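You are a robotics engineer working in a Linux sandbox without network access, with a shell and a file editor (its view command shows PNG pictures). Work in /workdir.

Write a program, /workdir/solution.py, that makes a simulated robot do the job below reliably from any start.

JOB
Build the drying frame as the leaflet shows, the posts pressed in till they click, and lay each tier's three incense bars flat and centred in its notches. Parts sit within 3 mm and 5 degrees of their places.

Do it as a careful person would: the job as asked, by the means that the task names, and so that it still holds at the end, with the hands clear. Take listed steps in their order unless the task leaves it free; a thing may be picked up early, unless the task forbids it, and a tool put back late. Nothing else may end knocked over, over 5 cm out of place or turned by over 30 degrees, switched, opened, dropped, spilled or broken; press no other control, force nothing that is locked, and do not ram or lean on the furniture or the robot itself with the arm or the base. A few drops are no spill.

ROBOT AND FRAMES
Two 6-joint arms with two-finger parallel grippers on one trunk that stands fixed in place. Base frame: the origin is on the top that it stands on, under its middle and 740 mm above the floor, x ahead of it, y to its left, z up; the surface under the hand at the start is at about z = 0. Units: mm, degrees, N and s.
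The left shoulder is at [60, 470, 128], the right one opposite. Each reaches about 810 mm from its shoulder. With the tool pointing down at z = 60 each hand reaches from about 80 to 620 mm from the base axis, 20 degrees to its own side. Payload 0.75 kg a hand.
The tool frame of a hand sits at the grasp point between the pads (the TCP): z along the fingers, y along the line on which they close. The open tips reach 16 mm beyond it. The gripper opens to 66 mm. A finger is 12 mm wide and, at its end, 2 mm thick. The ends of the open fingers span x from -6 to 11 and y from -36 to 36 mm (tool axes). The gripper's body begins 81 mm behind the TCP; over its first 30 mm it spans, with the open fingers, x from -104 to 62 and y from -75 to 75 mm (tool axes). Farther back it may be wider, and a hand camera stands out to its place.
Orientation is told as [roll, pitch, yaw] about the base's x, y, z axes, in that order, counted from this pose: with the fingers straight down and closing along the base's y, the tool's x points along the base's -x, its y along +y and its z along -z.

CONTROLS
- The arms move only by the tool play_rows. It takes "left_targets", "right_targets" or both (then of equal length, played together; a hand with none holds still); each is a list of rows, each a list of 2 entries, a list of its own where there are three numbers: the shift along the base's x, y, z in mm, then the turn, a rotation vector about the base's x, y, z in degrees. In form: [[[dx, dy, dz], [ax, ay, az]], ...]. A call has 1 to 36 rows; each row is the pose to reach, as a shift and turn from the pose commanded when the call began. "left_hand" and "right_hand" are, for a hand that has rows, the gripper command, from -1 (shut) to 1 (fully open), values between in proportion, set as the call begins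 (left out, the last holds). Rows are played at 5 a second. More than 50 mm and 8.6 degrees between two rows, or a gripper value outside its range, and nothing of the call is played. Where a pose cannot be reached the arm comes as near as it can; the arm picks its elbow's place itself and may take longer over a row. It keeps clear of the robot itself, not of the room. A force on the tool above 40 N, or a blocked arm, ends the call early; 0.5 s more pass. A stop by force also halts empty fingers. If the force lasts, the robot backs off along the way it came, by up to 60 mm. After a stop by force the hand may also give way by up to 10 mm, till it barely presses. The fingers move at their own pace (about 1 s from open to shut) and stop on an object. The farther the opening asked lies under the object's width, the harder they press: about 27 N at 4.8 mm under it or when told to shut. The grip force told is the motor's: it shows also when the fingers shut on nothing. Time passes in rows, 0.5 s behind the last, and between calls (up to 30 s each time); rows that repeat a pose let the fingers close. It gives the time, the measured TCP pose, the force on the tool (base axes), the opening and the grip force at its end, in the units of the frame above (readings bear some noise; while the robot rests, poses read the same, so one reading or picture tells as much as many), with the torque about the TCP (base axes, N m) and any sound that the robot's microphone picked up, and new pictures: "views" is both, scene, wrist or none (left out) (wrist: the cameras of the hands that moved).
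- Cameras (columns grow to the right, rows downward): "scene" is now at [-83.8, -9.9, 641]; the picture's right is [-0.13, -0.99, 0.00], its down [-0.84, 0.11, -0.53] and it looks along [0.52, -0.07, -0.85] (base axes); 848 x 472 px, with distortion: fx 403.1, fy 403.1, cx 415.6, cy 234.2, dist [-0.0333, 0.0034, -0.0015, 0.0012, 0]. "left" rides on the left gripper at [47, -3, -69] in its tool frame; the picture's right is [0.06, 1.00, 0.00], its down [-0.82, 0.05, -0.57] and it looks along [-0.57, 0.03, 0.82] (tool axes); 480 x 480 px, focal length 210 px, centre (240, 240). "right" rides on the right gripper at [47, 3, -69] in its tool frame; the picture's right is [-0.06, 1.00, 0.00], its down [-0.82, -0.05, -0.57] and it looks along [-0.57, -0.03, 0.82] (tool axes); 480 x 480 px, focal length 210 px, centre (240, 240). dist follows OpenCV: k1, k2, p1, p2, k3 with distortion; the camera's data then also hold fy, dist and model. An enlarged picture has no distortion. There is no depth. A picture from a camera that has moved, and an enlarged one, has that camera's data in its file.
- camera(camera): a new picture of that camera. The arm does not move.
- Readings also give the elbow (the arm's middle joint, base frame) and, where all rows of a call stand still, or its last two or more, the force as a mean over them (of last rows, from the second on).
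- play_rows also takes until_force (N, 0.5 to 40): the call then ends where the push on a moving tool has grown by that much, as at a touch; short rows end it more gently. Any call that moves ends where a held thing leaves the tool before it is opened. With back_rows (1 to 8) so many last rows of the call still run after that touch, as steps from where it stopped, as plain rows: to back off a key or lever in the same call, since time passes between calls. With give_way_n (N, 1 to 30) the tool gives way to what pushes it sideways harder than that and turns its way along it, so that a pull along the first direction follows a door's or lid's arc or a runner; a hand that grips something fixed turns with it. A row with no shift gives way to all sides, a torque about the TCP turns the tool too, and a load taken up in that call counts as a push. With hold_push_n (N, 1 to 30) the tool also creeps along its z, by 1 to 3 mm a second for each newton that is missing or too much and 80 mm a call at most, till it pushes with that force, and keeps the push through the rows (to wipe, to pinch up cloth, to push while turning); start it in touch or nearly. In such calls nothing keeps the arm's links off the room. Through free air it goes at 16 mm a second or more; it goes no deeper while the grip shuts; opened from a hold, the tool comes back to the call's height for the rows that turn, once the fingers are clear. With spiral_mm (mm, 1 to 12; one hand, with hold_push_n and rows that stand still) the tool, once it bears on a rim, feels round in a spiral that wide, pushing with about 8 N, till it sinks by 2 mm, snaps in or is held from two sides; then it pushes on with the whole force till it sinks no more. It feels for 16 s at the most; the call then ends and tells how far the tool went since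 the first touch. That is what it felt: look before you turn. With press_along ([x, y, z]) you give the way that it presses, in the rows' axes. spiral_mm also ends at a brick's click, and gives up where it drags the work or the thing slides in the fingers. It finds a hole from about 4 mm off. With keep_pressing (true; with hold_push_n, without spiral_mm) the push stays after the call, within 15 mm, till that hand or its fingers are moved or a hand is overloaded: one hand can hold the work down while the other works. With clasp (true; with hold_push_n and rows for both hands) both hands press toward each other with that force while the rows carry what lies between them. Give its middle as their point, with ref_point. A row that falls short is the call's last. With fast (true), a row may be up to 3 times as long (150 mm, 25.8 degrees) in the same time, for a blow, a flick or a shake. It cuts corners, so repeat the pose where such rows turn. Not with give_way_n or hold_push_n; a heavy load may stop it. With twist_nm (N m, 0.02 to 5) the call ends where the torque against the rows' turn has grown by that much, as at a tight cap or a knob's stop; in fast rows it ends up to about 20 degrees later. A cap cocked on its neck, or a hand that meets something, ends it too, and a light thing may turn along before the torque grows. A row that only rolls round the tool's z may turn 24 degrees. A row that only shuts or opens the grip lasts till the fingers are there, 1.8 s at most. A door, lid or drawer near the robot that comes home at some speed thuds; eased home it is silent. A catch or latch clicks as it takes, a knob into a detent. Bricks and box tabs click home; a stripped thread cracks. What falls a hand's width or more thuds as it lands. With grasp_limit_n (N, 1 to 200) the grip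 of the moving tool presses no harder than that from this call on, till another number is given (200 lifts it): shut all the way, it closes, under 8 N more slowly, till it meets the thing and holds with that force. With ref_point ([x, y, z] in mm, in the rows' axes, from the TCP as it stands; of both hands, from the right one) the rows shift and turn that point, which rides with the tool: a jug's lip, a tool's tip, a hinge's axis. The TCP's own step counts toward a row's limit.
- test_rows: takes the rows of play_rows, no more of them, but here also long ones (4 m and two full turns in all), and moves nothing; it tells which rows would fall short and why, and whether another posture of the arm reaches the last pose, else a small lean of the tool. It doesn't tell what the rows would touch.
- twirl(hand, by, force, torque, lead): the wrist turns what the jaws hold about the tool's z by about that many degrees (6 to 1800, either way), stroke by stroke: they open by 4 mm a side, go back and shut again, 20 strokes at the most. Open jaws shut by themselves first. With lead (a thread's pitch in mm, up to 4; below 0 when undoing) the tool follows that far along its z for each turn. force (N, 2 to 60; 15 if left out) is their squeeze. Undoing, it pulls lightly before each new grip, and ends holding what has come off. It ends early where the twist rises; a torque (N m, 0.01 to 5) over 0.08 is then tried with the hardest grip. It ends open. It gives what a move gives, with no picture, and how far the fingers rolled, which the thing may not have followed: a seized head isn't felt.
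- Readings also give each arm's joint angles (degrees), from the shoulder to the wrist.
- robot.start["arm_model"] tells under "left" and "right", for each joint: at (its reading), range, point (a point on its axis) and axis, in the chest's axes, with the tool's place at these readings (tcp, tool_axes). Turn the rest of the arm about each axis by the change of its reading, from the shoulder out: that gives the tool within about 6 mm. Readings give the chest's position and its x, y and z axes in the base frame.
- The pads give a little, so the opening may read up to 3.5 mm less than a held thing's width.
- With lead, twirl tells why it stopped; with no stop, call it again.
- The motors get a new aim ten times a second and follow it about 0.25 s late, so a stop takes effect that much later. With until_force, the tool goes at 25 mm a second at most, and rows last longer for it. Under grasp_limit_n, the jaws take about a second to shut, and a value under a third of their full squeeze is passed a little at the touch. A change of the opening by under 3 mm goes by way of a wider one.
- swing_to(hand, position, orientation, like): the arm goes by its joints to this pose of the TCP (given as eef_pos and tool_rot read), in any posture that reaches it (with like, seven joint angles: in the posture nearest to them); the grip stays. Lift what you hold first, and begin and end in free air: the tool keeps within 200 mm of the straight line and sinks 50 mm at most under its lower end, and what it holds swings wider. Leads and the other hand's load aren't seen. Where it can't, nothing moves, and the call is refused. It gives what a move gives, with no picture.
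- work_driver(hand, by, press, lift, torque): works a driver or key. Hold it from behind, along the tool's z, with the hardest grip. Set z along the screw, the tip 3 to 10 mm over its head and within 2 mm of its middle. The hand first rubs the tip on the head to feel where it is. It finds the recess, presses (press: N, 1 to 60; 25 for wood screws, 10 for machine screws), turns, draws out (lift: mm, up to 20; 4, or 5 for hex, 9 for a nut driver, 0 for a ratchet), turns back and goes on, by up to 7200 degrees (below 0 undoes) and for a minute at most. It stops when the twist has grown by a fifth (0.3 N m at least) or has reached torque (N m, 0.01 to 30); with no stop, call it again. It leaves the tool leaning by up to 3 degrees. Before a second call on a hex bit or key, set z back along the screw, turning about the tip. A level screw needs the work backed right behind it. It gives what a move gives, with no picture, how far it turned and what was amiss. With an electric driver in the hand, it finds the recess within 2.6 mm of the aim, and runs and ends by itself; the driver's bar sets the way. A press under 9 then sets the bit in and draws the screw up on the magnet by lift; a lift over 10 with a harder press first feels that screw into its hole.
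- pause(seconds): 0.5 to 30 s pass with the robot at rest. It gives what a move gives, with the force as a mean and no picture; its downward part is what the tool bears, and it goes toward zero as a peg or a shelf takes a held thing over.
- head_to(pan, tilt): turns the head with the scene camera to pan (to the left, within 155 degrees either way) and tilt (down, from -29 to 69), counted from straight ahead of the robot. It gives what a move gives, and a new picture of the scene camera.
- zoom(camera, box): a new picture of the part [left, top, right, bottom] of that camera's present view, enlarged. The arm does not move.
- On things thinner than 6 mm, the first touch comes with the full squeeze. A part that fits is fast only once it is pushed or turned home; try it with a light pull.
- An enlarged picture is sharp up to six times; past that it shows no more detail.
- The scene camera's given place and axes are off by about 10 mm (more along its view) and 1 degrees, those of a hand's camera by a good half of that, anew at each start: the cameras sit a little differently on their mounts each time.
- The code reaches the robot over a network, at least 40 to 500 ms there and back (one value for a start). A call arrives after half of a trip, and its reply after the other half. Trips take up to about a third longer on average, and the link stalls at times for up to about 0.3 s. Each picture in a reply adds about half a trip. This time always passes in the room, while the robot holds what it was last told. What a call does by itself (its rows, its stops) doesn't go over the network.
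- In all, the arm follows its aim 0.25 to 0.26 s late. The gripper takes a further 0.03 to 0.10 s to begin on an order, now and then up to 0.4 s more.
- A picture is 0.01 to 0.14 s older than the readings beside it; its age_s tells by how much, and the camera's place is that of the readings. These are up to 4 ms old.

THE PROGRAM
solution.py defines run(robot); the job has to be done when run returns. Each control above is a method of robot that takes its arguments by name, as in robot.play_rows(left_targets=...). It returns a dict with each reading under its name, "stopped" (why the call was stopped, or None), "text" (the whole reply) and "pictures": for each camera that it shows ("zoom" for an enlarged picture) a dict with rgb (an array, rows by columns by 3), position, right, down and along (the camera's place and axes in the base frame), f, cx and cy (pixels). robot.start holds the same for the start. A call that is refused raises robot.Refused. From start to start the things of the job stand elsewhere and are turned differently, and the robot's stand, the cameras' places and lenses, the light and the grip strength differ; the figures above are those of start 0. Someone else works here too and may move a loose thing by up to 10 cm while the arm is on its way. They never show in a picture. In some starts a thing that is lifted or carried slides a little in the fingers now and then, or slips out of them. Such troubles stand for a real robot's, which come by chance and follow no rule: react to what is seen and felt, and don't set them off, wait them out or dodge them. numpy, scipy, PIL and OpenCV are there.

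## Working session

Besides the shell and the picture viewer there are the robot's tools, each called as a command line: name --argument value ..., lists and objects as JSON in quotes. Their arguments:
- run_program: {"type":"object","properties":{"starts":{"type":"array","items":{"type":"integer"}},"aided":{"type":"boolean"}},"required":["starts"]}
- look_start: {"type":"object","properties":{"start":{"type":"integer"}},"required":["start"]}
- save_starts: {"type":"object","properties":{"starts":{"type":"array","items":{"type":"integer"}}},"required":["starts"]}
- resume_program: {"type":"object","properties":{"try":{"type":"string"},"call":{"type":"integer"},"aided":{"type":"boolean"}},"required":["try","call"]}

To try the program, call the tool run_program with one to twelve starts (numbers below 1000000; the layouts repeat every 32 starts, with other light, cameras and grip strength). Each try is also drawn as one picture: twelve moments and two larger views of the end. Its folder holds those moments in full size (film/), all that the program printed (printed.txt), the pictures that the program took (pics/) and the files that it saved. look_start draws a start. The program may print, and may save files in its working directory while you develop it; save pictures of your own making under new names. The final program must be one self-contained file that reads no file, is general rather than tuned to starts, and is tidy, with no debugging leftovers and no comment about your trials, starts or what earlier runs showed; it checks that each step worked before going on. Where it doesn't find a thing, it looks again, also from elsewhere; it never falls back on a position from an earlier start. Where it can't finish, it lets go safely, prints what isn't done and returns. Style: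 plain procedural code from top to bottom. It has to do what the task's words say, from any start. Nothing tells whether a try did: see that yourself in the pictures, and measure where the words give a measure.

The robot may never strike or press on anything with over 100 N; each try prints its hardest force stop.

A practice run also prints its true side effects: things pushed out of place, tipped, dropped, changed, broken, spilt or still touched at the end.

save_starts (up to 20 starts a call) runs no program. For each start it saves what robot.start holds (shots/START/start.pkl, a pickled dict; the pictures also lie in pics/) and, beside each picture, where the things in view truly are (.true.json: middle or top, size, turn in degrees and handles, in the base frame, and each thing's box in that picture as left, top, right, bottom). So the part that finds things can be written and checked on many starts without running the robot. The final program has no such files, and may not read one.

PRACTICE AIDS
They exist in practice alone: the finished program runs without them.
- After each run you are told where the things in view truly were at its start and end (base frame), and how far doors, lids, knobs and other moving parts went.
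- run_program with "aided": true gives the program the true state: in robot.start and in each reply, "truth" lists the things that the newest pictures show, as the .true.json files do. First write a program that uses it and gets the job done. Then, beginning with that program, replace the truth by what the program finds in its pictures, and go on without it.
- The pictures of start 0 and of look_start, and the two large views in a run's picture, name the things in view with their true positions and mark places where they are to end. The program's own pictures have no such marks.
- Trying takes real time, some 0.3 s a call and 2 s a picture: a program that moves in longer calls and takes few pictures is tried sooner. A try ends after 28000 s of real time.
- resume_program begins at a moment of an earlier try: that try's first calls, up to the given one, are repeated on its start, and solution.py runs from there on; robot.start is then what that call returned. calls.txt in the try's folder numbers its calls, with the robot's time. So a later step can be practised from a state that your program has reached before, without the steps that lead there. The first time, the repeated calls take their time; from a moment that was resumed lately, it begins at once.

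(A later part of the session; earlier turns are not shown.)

View /workdir/tmp/a.png

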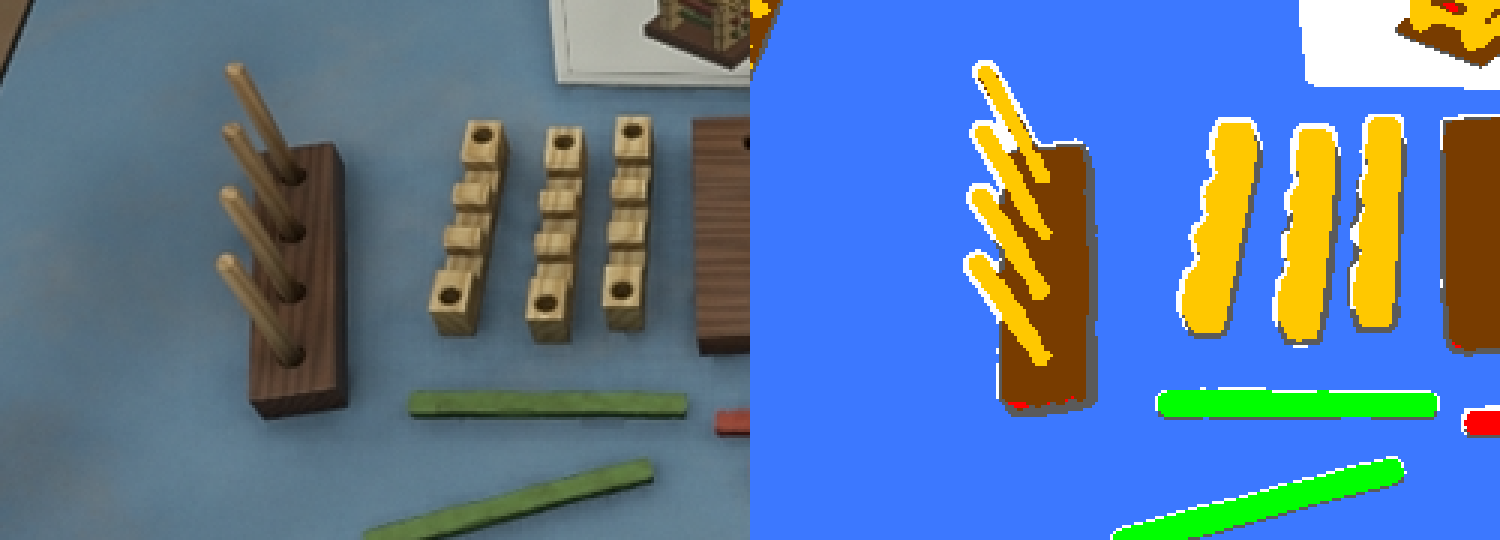

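```bash
cd /workdir; ls; wc -l src/*.py; cat src/a_geo.py src/b_kin.py src/c_move.py
```

```text
body.py
build.py
cmp.py
dev.py
dev_head.py
e1.py
e2.py
explib.py
geo0.py
kin0.py
mk.sh
old
pics
rp.py
runs
sheet.py
shots
solution.py
src
start0
t1.py
t10.py
t11.py
t12.py
t13.py
t14.py
t15.py
t16.py
t17.py
t18.py
t19.py
t2.py
t20.py
t21.py
t22.py
t23.py
t24.py
t25.py
t26.py
t27.py
t28.py
t29.py
t3.py
t30.py
t4.py
t5.py
t6.py
t7.py
t8.py
t9.py
tmp
v.py
vis0.py
   81 src/a_geo.py
   79 src/b_kin.py
  115 src/c_move.py
  104 src/d_shapes.py
  222 src/e_see.py
  168 src/f_find.py
  182 src/g_plan.py
  115 src/h_cal.py
  133 src/i_grip.py
  164 src/j_hands.py
   61 src/z_run.py
 1424 total
"""Builds the drying frame: four posts, then three tiers of two rails and three incense bars.

Lengths are in mm and angles in degrees. Poses are 4x4 matrices in the robot's base frame. A part's own
frame sits in its middle, with x along its length.
"""
from types import SimpleNamespace as Record

import cv2
import numpy as np
from numpy.linalg import inv, norm
from scipy.optimize import least_squares
from scipy.spatial.transform import Rotation

world = Record()


class Trouble(Exception):
    """A step did not work out."""


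# ---------------------------------------------------------------- geometry

def unit(v):
    v = np.asarray(v, float)
    return v / np.maximum(norm(v, axis=-1, keepdims=True), 1e-9)


def shift(x=0.0, y=0.0, z=0.0):
    pose = np.eye(4)
    pose[:3, 3] = x, y, z
    return pose


def turn(axis, angle):
    """Rotation about "x", "y" or "z"; an array of angles gives an array of poses."""
    i, j = {"x": (1, 2), "y": (2, 0), "z": (0, 1)}[axis]
    angle = np.radians(angle)
    pose = np.tile(np.eye(4), np.shape(angle) + (1, 1))
    pose[..., i, i] = pose[..., j, j] = np.cos(angle)
    pose[..., j, i] = np.sin(angle)
    pose[..., i, j] = -np.sin(angle)
    return pose


def pose_of(six):
    """The pose of a shift and a rotation vector."""
    pose = shift(*six[:3])
    pose[:3, :3] = cv2.Rodrigues(np.radians(six[3:]))[0]
    return pose


def six_of(pose):
    return np.r_[pose[:3, 3], Rotation.from_matrix(pose[:3, :3]).as_rotvec(degrees=True)]


def nudged(pose, six):
    """The pose shifted along, and turned in place about, the base frame's axes."""
    moved = pose_of(six)
    moved[:3, :3] = moved[:3, :3] @ pose[:3, :3]
    moved[:3, 3] += pose[:3, 3]
    return moved


def gap(start, end):
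    """The nudge that leads from one pose to another."""
    spin = Rotation.from_matrix(end[:3, :3] @ start[:3, :3].T).as_rotvec(degrees=True)
    return np.r_[end[:3, 3] - start[:3, 3], spin]


def carry(pose, points):
    return np.asarray(points) @ np.swapaxes(pose[..., :3, :3], -1, -2) + pose[..., None, :3, 3]


def heading(pose):
    return np.degrees(np.arctan2(pose[1, 0], pose[0, 0]))


def wrapped(angle):
    return (angle + 180) % 360 - 180


# ---------------------------------------------------------------- kinematics

SIDES = {"left": 1, "right": -1}
UPPER_ARM, FOREARM, HAND = np.array([59.55, 0.0, 300.0]), 300.0, 199.75
JOINT_AXES = "zyyzyz"
JOINT_LOW = np.array([-165, -95, 25, -165, -98, -168])
JOINT_HIGH = np.array([165, 66, 168, 165, 120, 168])
DOWN = turn("y", 180)


def links(arm, q):
    """The frames after each of the six joints, and the tool's."""
    q = np.asarray(q, float)
    offsets = [shift(*arm.shoulder), shift(), shift(*UPPER_ARM), shift(z=FOREARM), shift(), shift()]
    frames, frame = [], np.eye(4)
    for joint, (axis, offset) in enumerate(zip(JOINT_AXES, offsets)):
        frame = frame @ offset @ turn(axis, q[..., joint])
        frames.append(frame)
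    return frames + [frame @ shift(z=HAND)]


def tool_at(arm, q):
    return links(arm, q)[-1]


def joints_for(arm, pose):
    """Joint angles for a tool pose or an array of them, elbow up; NaN where it is out of reach."""
    wrist = pose[..., :3, 3] - HAND * pose[..., :3, 2] - arm.shoulder
    out, up = np.hypot(wrist[..., 0], wrist[..., 1]), wrist[..., 2]
    upper, kink = norm(UPPER_ARM), np.arctan2(UPPER_ARM[0], UPPER_ARM[2])
    cosine = (out ** 2 + up ** 2 - upper ** 2 - FOREARM ** 2) / (2 * upper * FOREARM)
    bend = np.arccos(np.where(np.abs(cosine) <= 1, cosine, np.nan))
    lean = np.arctan2(out, up) - np.arctan2(FOREARM * np.sin(bend), upper + FOREARM * np.cos(bend))
    q1, q2, q3 = np.degrees([np.arctan2(wrist[..., 1], wrist[..., 0]), lean - kink, bend + kink])
    rest = turn("y", -q2 - q3) @ turn("z", -q1) @ pose
    q4, q5, q6 = np.degrees([np.arctan2(rest[..., 1, 2], rest[..., 0, 2]),
                             np.arccos(np.clip(rest[..., 2, 2], -1, 1)),
                             np.arctan2(rest[..., 2, 1], -rest[..., 2, 0])])
    return np.stack([q1, q2, q3, q4, q5, q6], -1)


def jacobian(arm, q):
    """The tool's nudge for one degree of each joint."""
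    frames = links(arm, q)
    axes = np.array([frame[:3, "xyz".index(axis)] for frame, axis in zip(frames, JOINT_AXES)])
    levers = frames[-1][:3, 3] - np.array([frame[:3, 3] for frame in frames[:6]])
    return np.vstack([np.radians(np.cross(axes, levers)).T, axes.T])


def weight_torques(arm, q):
    """Roughly what the arm's own weight puts on each joint, in N m."""
    frames = links(arm, q)
    origins = [frame[:3, 3] for frame in frames]
    masses = [(1, 0.8, (origins[1] + origins[2]) / 2), (3, 0.9, (origins[2] + origins[3]) / 2),
              (5, 0.75, carry(frames[6], [[-15, 0, -100]])[0])]
    torques = np.zeros(6)
    for joint, axis in enumerate(JOINT_AXES):
        moment = sum(mass * (centre - origins[joint]) for last, mass, centre in masses if joint <= last)
        axle = frames[joint][:3, "xyz".index(axis)]
        torques[joint] = 9.81e-3 * (moment[0] * axle[1] - moment[1] * axle[0])
    return torques


def read_pose(arm):
    pose = shift(*world.reading[arm.name + "_eef_pos"])
    pose[:3, :3] = Rotation.from_euler("xyz", world.reading[arm.name + "_tool_rot"], degrees=True).as_matrix()
    return pose @ DOWN


def read_joints(arm):
    """The motors' angles, made finer by the tool pose that is read with them."""
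    q = np.array(world.reading[arm.name + "_joint angles"])[[0, 1, 3, 4, 5, 6]]
    q = q * ([-1, 1, 1, -1, 1, -1] if arm.name == "left" else 1)
    weights = np.array([0.5, 0.5, 0.5, 1, 1, 1])
    slope = jacobian(arm, q) * weights[:, None]
    miss = gap(tool_at(arm, q), read_pose(arm)) * weights
    return q + np.linalg.solve(slope.T @ slope + np.eye(6), slope.T @ miss)


# ---------------------------------------------------------------- moving soft arms

# A joint rests at its command + bias + sag * torque - (friction + drag * |torque|) * way of its last move.
LAG = np.array([[0, 0.2, 0, 0, 0, 0], [0, 0.14, 0.15, 0.3, 0.3, 0], [0.3, 0.18, 0.1, 0.2, 0.08, 0.35],
                [0, 0.07, 0.08, 0, 0, 0]]).T
LAG_DOUBT = np.array([[0.2, 0.4, 0.5, 0.25, 0.25, 0.3], [0.01, 0.05, 0.05, 0.3, 0.3, 0.01],
                      [0.08, 0.2, 0.15, 0.1, 0.08, 0.15], [0, 0.03, 0.03, 0, 0, 0]]).T
STIFFNESS = np.radians([260, 260, 260, 60, 80, 40])


def new_arm(name):
    arm = Record(name=name, shoulder=np.array([60.0, 470.0 * SIDES[name], 128.0]), offsets=np.zeros(6),
                 lag=LAG.copy(), lag_doubt=np.array([np.diag(row ** 2) for row in LAG_DOUBT]), load=None)
    arm.command = tool_at(arm, read_joints(arm) - LAG[:, 1] * weight_torques(arm, read_joints(arm)))
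    return arm


def joints(arm):
    """The true joint angles."""
    return read_joints(arm) + arm.offsets


def tool(arm):
    return tool_at(arm, joints(arm))


def opening(arm):
    return world.reading[arm.name + "_width"]


def play(arm, poses, **options):
    """Sends commanded poses as rows. Returns why they were stopped, or None."""
    for first in range(0, len(poses), 36):
        batch = poses[first:first + 36]
        rows = [gap(arm.command, pose).reshape(2, 3).tolist() for pose in batch]
        world.reading = world.robot.play_rows(**{arm.name + "_targets": rows}, **options)
        world.snapped |= "snap" in str(world.reading.get("heard"))
        if world.reading["stopped"]:
            arm.command = read_pose(arm)
            return world.reading["stopped"]
        arm.command = batch[-1]
    return None


def set_grip(arm, width, **options):
    play(arm, [arm.command], **{arm.name + "_hand": float(np.clip(width / 33 - 1, -1, 1))}, **options)


def lag_terms(arm, q, way):
    torques = weight_torques(arm, q)
    return np.c_[np.ones(6), torques, -way, -way * np.abs(torques)]


def command_for(arm, q, way):
    """The joint command that brings the joints to q against their weight and friction."""
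    return q - arm.offsets - (arm.lag * lag_terms(arm, q, way)).sum(1)


def learn_lag(arm, q, way, travel):
    """Updates the lag model with how far the joints have come to rest from q."""
    miss, terms = np.clip(joints(arm) - q, -1, 1), lag_terms(arm, q, way)
    for joint in np.flatnonzero(way):
        doubt, row = arm.lag_doubt[joint], terms[joint]
        doubt += np.diag([0.02, 0, 0.008, 0]) ** 2 * (1 + travel / 40)
        gain = doubt @ row / (row @ doubt @ row + 0.18 ** 2)
        arm.lag[joint] += gain * miss[joint]
        arm.lag[joint, 2:] = arm.lag[joint, 2:].clip(0, 1)
        doubt -= np.outer(gain, row @ doubt)


def row_lengths(poses, step):
    """How many rows each step between poses needs."""
    cosine = (np.einsum("nij,nij->n", poses[1:, :3, :3], poses[:-1, :3, :3]) - 1) / 2
    return np.maximum(norm(np.diff(poses[:, :3, 3], axis=0), axis=1) / step,
                      np.degrees(np.arccos(np.clip(cosine, -1, 1))) / 6)


def follow(arm, path, step=30.0, free=True):
    """Runs along a path of joint angles, eases in to its end and lets the joints rest there."""
    path = np.vstack([joints(arm), path])
    poses = tool_at(arm, path)
    done = np.r_[0, np.cumsum(row_lengths(poses, step) + 1e-6)]
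    left = np.r_[0, np.cumsum(np.minimum(0.08 * 2.0 ** np.arange(int(done[-1]) + 6).clip(0, 5), 1))]
    marks = done[-1] - left[left < done[-1]][::-1]
    commands, anchor, way = [], path[0], np.zeros(6)
    for q in np.array([np.interp(marks, done, column) for column in path.T]).T:
        moved = np.abs(q - anchor) > 0.015
        way, anchor = np.where(moved, np.sign(q - anchor), way), np.where(moved, q, anchor)
        commands.append(command_for(arm, q, way))
    commands += [commands[-1], commands[-1], command_for(arm, path[-1], np.zeros(6))]
    stopped = play(arm, tool_at(arm, commands))
    if free and not stopped:
        learn_lag(arm, path[-1], way, norm(poses[-1, :3, 3] - poses[0, :3, 3]))
    return stopped


def push_down(arm, pose, force):
    """Bears down at a tool pose with about that force, and with none sideways."""
    q = joints_for(arm, pose)
    bend = -force * np.degrees(jacobian(arm, q)[2]) / 1000 / STIFFNESS
    command = tool_at(arm, command_for(arm, q, np.clip(bend / 0.2, -1, 1)) + bend)
    return play(arm, [nudged(arm.command, gap(arm.command, command) * min(part, 1)) for part in np.arange(1, 7) / 3])


def joint_line(start, end):
    return np.linspace(start, end, int(np.abs(end - start).max() / 2) + 2)


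def tool_line(arm, start, end):
    """Joint angles along the straight line between two tool poses."""
    way = gap(start, end)
    count = int(max(norm(way[:3]) / 8, norm(way[3:]) / 2)) + 2
    return joints_for(arm, np.array([nudged(start, way * part) for part in np.linspace(0, 1, count)]))
```

```bash
cd /workdir; cat src/d_shapes.py src/e_see.py
```

```text
# ---------------------------------------------------------------- the things and their edges

# Hue range and least strength, in a plane of log colour ratios that is set by the blue of the table.
HUES = {"table": (110, 180, 0.06), "green": (-145, -97, 0.17), "pale": (-97, -52, 0.2), "brown": (-52, -29, 0.17),
        "red": (-29, 5, 0.2)}
COLOURS = [*HUES, "grey", "robot"]
CORNERS = np.array([[x, y, z] for x in (-1, 1) for y in (-1, 1) for z in (-1, 1)], float)


def edge(start, end, face1, face2, crease=1.0, step=3.0):
    """Points along an edge. A row holds the point, its direction, the normals of the two faces that
    meet there, and how well the edge shows when it is not on the outline."""
    start, end = np.array(start, float), np.array(end, float)
    count = max(1, round(norm(end - start) / step))
    points = start + np.outer((np.arange(count) + 0.5) / count, end - start)
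    return np.c_[points, np.tile(np.r_[unit(end - start), unit(face1), unit(face2), crease], (count, 1))]


def ring(x, y, z, radius, face1, face2, count=20):
    """A level circular edge; its faces' normals are given as (outward, upward)."""
    angle = (np.arange(count) + 0.5) * 2 * np.pi / count
    out, up = np.c_[np.cos(angle), np.sin(angle), 0 * angle], np.array([0, 0, 1.0])
    return np.c_[[x, y, z] + radius * out, np.cross(up, out), face1[0] * out + face1[1] * up,
                 face2[0] * out + face2[1] * up, np.ones(count)]


def prism(profile, width, step=3.0):
    """The edges of a counter-clockwise (x, z) profile that is drawn out along y."""
    points = np.insert(np.array(profile, float), 1, 0, axis=1)
    ways = np.roll(points, -1, 0) - points
    faces, half, edges = np.cross([0, 1, 0], ways), np.array([0, width / 2, 0]), []
    for i, point in enumerate(points):
        edges += [edge(point + side, point + ways[i] + side, faces[i], side, step=step) for side in (half, -half)]
        if faces[i - 1] @ ways[i] < 0:
            edges.append(edge(point - half, point + half, faces[i - 1], faces[i], step=step))
    return np.vstack(edges)


def placed_edges(pose, edges):
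    directions = edges[:, 3:12].reshape(-1, 3, 3) @ pose[:3, :3].T
    return np.c_[carry(pose, edges[:, :3]), directions.reshape(-1, 9), edges[:, 12:]]


def shape(colour, size, edges, blocks=None):
    """Blocks are the (middle, size) of the boxes that hide what lies behind the thing."""
    blocks = np.array(blocks or [((0, 0, 0), size)], float)
    return Record(colour=colour, size=np.array(size, float), blocks=blocks,
                  edges=np.c_[edges, np.full(len(edges), COLOURS.index(colour))])


def slab_shape(colour, length, width, height, holes=(), foot=0.0, step=3.0):
    x, z = length / 2, height / 2
    edges = [prism([(-x, foot - z), (x, foot - z), (x, z), (-x, z)], width, step)]
    edges += [ring(hx, hy, z - 1.7, 6.17, (-0.7, 0.7), (-0.7, 0.7)) for hx, hy in holes]
    blocks = [((0, 0, foot / 2 - bool(holes)), (length, width, height - foot - 2 * bool(holes)))]
    return shape(colour, (length, width, height), np.vstack(edges), blocks)


def rail_shape():
    profile = [(-74.3, -14), (74.3, -14), (74.3, 14)]
    for x in NOTCHES[::-1]:
        profile += [(x + 11.8, 14), (x + 9, 10.9), (x + 9, 1), (x - 9, 1), (x - 9, 10.9), (x - 11.8, 14)]
    edges = [prism(profile + [(-74.3, 14)], 22)]
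    edges += [ring(x, 0, 12.7, 6.5, (-0.7, 0.7), (-0.7, 0.7)) for x in (-HOLE_X, HOLE_X)]
    teeth = [((x, 0, -1), (length, 22, 26)) for x, length in ((-59, 30), (-17, 14), (17, 14), (59, 30))]
    return shape("pale", (148, 22, 28), np.vstack(edges), teeth + [((0, 0, -6.5), (148, 22, 15))])


def bar_shape(colour):
    """A bar's edges are rounded, so that it looks a little smaller than it is."""
    edges = prism([(-82, -4.5), (82, -4.5), (82, 4.5), (-82, 4.5)], 14)
    return shape(colour if colour in HUES else "pale", (165, 15, 11), edges, [((0, 0, 0), (164, 14, 9))])


def post_shape():
    end, edges = POST_LENGTH / 2, []
    for angle in range(0, 360, 15):
        before, middle, after = turn("z", angle + np.array([-7.5, 0, 7.5]))[:, :3, 0]
        edges.append(edge(6 * middle - [0, 0, end - 2], 6 * middle + [0, 0, end - 2], before, after, crease=0))
    for up in (-1, 1):
        edges += [ring(0, 0, up * (end - 2), 6, (1, 0), (0.7, 0.7 * up), 28),
                  ring(0, 0, up * end, 4, (0, up), (0.7, 0.7 * up), 28)]
    edges = placed_edges(turn("y", 90), np.vstack(edges))
    edges[:, 12] *= 0.5
    return shape("pale", (POST_LENGTH, 12, 12), edges, [((0, 0, 0), (POST_LENGTH - 1, 8.6, 8.6))])


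HOLE_X, HOLE_Y, NOTCHES, POST_LENGTH = 63.0, 60.0, (-34.0, 0.0, 34.0), 108.0
HOLES = [(x, y) for y in (-HOLE_Y, HOLE_Y) for x in (HOLE_X, -HOLE_X)]
TIERS = ("green", "red", "yellow")
SHAPES = {"base": slab_shape("brown", 172, 200, 24, HOLES, foot=3, step=4), "rail": rail_shape(),
          "holder": slab_shape("brown", 190, 50, 24), "post": post_shape(),
          **{colour: bar_shape(colour) for colour in TIERS}}


def finger_shape(width):
    """The edges of the finger ends that a hand's camera sees, in the tool frame."""
    points = np.array([[12.96, 13.13, -10], [7.84, 1.54, 15.87], [7.84, 0, 15.87], [-0.85, 0, 15.87]])
    faces = [[1, 0.5, 0.5], [1, 0, 0.5], [0, -1, 0]]
    edges = [edge((start + [0, width / 2, 0]) * side, (end + [0, width / 2, 0]) * side, face * side, [0, 0, 0], step=1.2)
             for side in np.array([[1, 1, 1], [1, -1, 1]]) for start, end, face in zip(points, points[1:], faces)]
    return shape("grey", (0, 0, 0), np.vstack(edges))


# ---------------------------------------------------------------- fitting models to pictures

def guess(pose, doubt, parts=()):
    """A pose to be refined by pictures. Doubt is the spread of a shift and turn in its own frame, as six
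    numbers or a matrix; parts are the (shape, pose in that frame) that move with it."""
    doubt = np.diag(doubt) if np.ndim(doubt) == 1 else doubt
    edges = np.vstack([placed_edges(at, part.edges) for part, at in parts] or [np.zeros((0, 14))])
    return Record(first=pose, pose=pose, doubt=np.array(doubt, float), steps=np.zeros(6), parts=parts, edges=edges)


def set_steps(body, steps):
    body.steps, body.pose = steps, body.first @ pose_of(body.doubt @ steps)


def told_pose(picture):
    pose = shift(*picture["position"])
    pose[:3, :3] = Rotation.from_matrix(np.c_[picture["right"], picture["down"], picture["along"]]).as_matrix()
    return pose


def make_view(camera, picture, pose, doubt):
    """Sorts a picture's pixels by colour and readies it for edge finding. The table in a camera's first
    picture sets its colour balance and brightness."""
    rgb = picture["rgb"].astype(np.float32)
    soft = cv2.GaussianBlur(rgb, (0, 0), 0.8) + 4
    warm, cold, light = np.log(soft[..., 0] / soft[..., 1]), np.log(soft[..., 2] / soft[..., 1]), soft.mean(-1)
    if camera not in world.balance:
        lit = light > 0.55 * np.percentile(light, 80)
        blue = lit & (cold - warm > np.percentile((cold - warm)[lit], 92) - 0.15)
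        world.balance[camera] = np.median(warm[blue]) + 0.2, np.median(cold[blue]) - 0.12, np.median(light[blue])
    warm_cast, cold_cast, table_light = world.balance[camera]
    warm, cold = warm - warm_cast, cold - cold_cast
    hue, strength = np.degrees(np.arctan2(cold, warm)), np.hypot(warm, cold) - 3 / light
    masks = {name: (low <= hue) & (hue < high) & (strength > least) for name, (low, high, least) in HUES.items()}
    masks["grey"] = (light < 0.75 * table_light) & ~np.any(list(masks.values()), 0)
    masks["robot"] = cv2.morphologyEx(masks["grey"].astype(np.uint8), cv2.MORPH_OPEN, np.ones((7, 7))) > 0
    layers = cv2.GaussianBlur(np.vstack([masks[name] for name in COLOURS]).astype(np.float32), (0, 0), 0.8)
    smooth = cv2.GaussianBlur(rgb, (0, 0), 0.6) * np.float32(120 / table_light)
    contrast = np.dstack([0.6 * smooth.mean(-1), 1.5 * (smooth[..., [0, 2]] - smooth[..., [1]])])
    return Record(masks=masks, layers=layers, blurred={}, contrast=contrast, eye=guess(pose, doubt),
                  rgb=picture["rgb"],  #D
                  f=picture["f"], centre=np.array([picture["cx"], picture["cy"]]) - 0.5, size=np.array(rgb.shape[1::-1]))


def project(view, points):
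    local = carry(inv(view.eye.pose), points)
    return local[..., :2] / np.maximum(local[..., 2:], 1) * view.f + view.centre


def sample(image, pixels):
    return cv2.remap(image, pixels.astype(np.float32), None, cv2.INTER_LINEAR, borderMode=cv2.BORDER_REPLICATE)


def colour_at(view, layers, colours, pixels):
    """How much each row of pixels has of its colour."""
    pixels = pixels.astype(np.float32)
    pixels[..., 1] = pixels[..., 1].clip(0, view.size[1] - 1)
    pixels[..., 1] += view.size[1] * np.reshape(colours, (-1, 1))
    return sample(layers, pixels)


def blocks_of(parts):
    """The hiding boxes of (shape, pose) pairs, a little shrunk so that they spare their own edges."""
    return [(pose @ shift(*middle), size / 2 - 0.3) for part, pose in parts for middle, size in part.blocks]


def hidden(eye, points, blocks):
    result = np.zeros(len(points), bool)
    for pose, half in blocks:
        start = (points - pose[:3, 3]) @ pose[:3, :3]
        ray = (eye - points) @ pose[:3, :3] + 1e-9
        one, other = (-half - start) / ray, (half - start) / ray
        near, far = np.minimum(one, other).max(1), np.maximum(one, other).min(1)
        result |= (half > 0).all() & (near < far) & (far > 0) & (near < 1)
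    return result


def edges_in_view(view, body, blocks):
    """The body's edge points that the view shows, and how they move in it with the body and the camera."""
    eye = view.eye.pose[:3, 3]
    edges = placed_edges(body.pose, body.edges)
    sight = unit(eye - edges[:, :3])
    facing = np.c_[(sight * edges[:, 6:9]).sum(1), (sight * edges[:, 9:12]).sum(1)]
    two_faced = edges[:, 9:12].any(1)
    rim = facing.min(1) < 0.03
    pixels = project(view, edges[:, :3])
    keep = ((facing.max(1) > 0.03) | ~two_faced) & (rim | (edges[:, 12] > 0))
    keep &= ((pixels > 3) & (pixels < view.size - 4)).all(1) & ((edges[:, :3] - eye) @ view.eye.pose[:3, 2] > 15)
    keep[keep] = ~hidden(eye, edges[keep, :3], blocks)
    edges, pixels, rim, own = edges[keep], pixels[keep], rim[keep], body.edges[keep, :3]
    along = unit(project(view, edges[:, :3] + 0.2 * edges[:, 3:6]) - pixels)
    across = along[:, ::-1] * [1, -1]
    outward = project(view, edges[:, :3] + 0.2 * (edges[:, 6:9] + edges[:, 9:12])) - pixels
    across *= np.where((outward * across).sum(1) < 0, -1, 1)[:, None]
    local = carry(inv(view.eye.pose), edges[:, :3])
    pull = np.c_[across, -(across * local[:, :2]).sum(1) / local[:, 2]] * view.f / local[:, 2:]
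    own_pull = pull @ (inv(view.eye.pose) @ body.pose)[:3, :3]
    return Record(pixels=pixels, along=along, across=across, rim=rim, colours=edges[:, 13],
                  by_body=np.c_[own_pull, np.radians(np.cross(own, own_pull))] @ body.doubt,
                  by_eye=-np.c_[pull, np.radians(np.cross(local, pull))] @ view.eye.doubt)


def match_edges(view, seen, reach):
    """For each model point: how far across its edge the best real edge lies, and how much to trust it."""
    offsets = np.arange(-reach - 1.5, reach + 1.51, 0.5)
    across = seen.across[:, None]
    lines = seen.pixels[:, None] + across * offsets[:, None]
    profile = sum(sample(view.contrast, lines + seen.along[:, None] * side) for side in (-1.2, 0, 1.2)) / 3
    slope = norm(profile[:, 4:] - profile[:, :-4], axis=2)
    before, here, after, offsets, lines = slope[:, :-2], slope[:, 1:-1], slope[:, 2:], offsets[3:-3], lines[:, 3:-3]
    inside, outside = (colour_at(view, view.layers, seen.colours, lines + side * across) for side in (-3, 3))
    likely = np.where(seen.rim[:, None], (0.05 + 0.95 * inside) * (1 - 0.6 * outside), 0.03 + 0.47 * inside * outside)
    robot = colour_at(view, view.layers, np.full(len(lines), COLOURS.index("robot")), lines + 3 * across)
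    likely *= (1 - 0.8 * robot * seen.rim[:, None]) * (here >= before) * (here > after)
    best = np.arange(len(lines)), np.argmax(likely * np.sqrt(here) * np.exp(-0.5 * (offsets / reach) ** 2), 1)
    bend = np.minimum(before[best] - 2 * here[best] + after[best], -1e-6)
    miss = offsets[best[1]] + 0.25 * np.clip((before[best] - after[best]) / bend, -1, 1)
    return miss, likely[best] * np.clip((here[best] - 3) / 12, 0, 1)


def search(view, body, blocks):
    """Tries many poses within the doubt, ever more finely, for an outline that hugs the body's colour."""
    random, spread = np.random.default_rng(0), 1.2
    for _ in range(6):
        seen = edges_in_view(view, body, blocks)
        rim = np.flatnonzero(seen.rim)
        rim = rim[::len(rim) // 120 + 1]
        if len(rim) < 8:
            return
        slopes = np.c_[seen.by_body, seen.by_eye][rim]
        scatter = spread * np.sqrt((slopes ** 2).sum(1).mean())
        if scatter < 1.5:
            return
        _, gains, ways = np.linalg.svd(slopes, full_matrices=False)
        ways = ways[gains > 0.08 * gains[0]]
        sizes = spread * np.linspace(0, 1, min(500 * len(ways), 2500)) ** 0.3
        trials = random.normal(size=(len(sizes), len(ways))) @ ways * sizes[:, None]
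        margin = 2 if scatter < 12 else 4 if scatter < 24 else 8
        if margin not in view.blurred:
            view.blurred[margin] = cv2.blur(cv2.blur(view.layers, (margin + 1,) * 2), (margin + 1,) * 2)
        moved = seen.pixels[rim, None] + (slopes @ trials.T)[..., None] * seen.across[rim, None]
        inside, outside = (colour_at(view, view.blurred[margin], seen.colours[rim], moved + side * seen.across[rim, None])
                           for side in (-margin, margin))
        trials += np.r_[body.steps, view.eye.steps]
        best = trials[np.argmax((inside - outside).sum(0) - 0.3 * (trials ** 2).sum(1))]
        set_steps(body, best[:6])
        set_steps(view.eye, best[6:])
        spread /= 2


def fit(views, bodies, others=(), sought=None, reaches=(6, 4, 3, 2)):
    """Moves bodies and cameras within their doubts till the models' edges lie on the pictures' edges.
    Each body gets its match (0 to 1) and the share of its outline that was in sight, both per view.
    Returns the certainty (inverse covariance) of all the steps."""
    def blocks():
        return blocks_of([(part, body.pose @ at) for body in bodies for part, at in body.parts] + list(others))

    for body in bodies if sought is None else sought:
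        search(views[0], body, blocks())
    moving = list(bodies) + [view.eye for view in views]
    for reach in reaches:
        slopes, misses, trusts, boxes = [], [], [], blocks()
        for b, body in enumerate(bodies):
            body.match, body.shown = np.zeros((2, len(views)))
            for v, view in enumerate(views):
                seen = edges_in_view(view, body, boxes)
                if not len(seen.pixels):
                    continue
                miss, trust = match_edges(view, seen, reach)
                slope = np.zeros((len(miss), len(moving), 6))
                slope[:, b], slope[:, len(bodies) + v] = seen.by_body, seen.by_eye
                slopes.append(slope.reshape(len(miss), -1))
                misses.append(miss)
                trusts.append(trust)
                body.match[v], body.shown[v] = judge(view, seen, miss, trust)
                body.__dict__.setdefault("dots", {})[v] = seen.pixels, (np.abs(miss) < 1.5) & (trust > 0.1)  #D
        steps = np.concatenate([each.steps for each in moving])
        certainty, change = np.eye(len(steps)), np.zeros(len(steps))
        if not slopes:
            break
        slope, miss, trust = np.vstack(slopes), np.concatenate(misses), np.concatenate(trusts)
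        for scale in reach * np.array([1, 0.6, 0.4, 0.3, 0.25, 0.25]):
            weight = trust / (1 + ((slope @ change - miss) / scale) ** 2) ** 2 / (reach / 2) ** 2
            certainty = slope.T @ (slope * weight[:, None]) + np.eye(len(steps))
            change = np.linalg.solve(certainty, slope.T @ (weight * miss) - steps)
        for each, new in zip(moving, (steps + change).reshape(-1, 6)):
            set_steps(each, new)
    return certainty


def judge(view, seen, miss, trust):
    """The share of the outline that lies on real edges, and how many of its points the robot leaves free."""
    dark = np.full(len(miss), COLOURS.index("robot"))
    behind_robot = colour_at(view, view.layers, dark, seen.pixels[:, None] + 3 * seen.across[:, None])[:, 0] > 0.5
    free = seen.rim & ~behind_robot
    return ((np.abs(miss) < 1.5) & (trust > 0.15))[free].sum() / max(free.sum(), 8), free.sum()


def scene_view(around=None, doubt=(0, 0, 0, 0, 0, 0)):
    """A new picture of the scene camera: all of it, or enlarged around some points."""
    box = [0, 0, *world.scene.size]
    if around is not None:
        pixels = project(world.scene, around)
        half = np.max((np.ptp(pixels, axis=0) / 2 + 12) / world.scene.size).clip(0.09, 0.5) * world.scene.size
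        middle = np.clip((pixels.min(0) + pixels.max(0)) / 2, half, world.scene.size - half)
        box = np.r_[middle - half, middle + half]
    picture = world.robot.zoom(camera="scene", box=[int(side) for side in box])["pictures"]["zoom"]
    return make_view("scene", picture, told_pose(picture) @ world.scene_error, doubt)


def aim_head(pan, tilt):
    world.reading = world.robot.head_to(pan=pan, tilt=tilt)
    picture = world.reading["pictures"]["scene"]
    world.scene = make_view("scene", picture, told_pose(picture) @ world.scene_error, np.zeros(6))


def hand_view(arm):
    """A new picture of the hand's camera, with the arm's readings at that time."""
    play(arm, [arm.command], views="wrist")
    return make_view(arm.name, world.reading["pictures"][arm.name], tool(arm) @ arm.mount, np.zeros(6))
```

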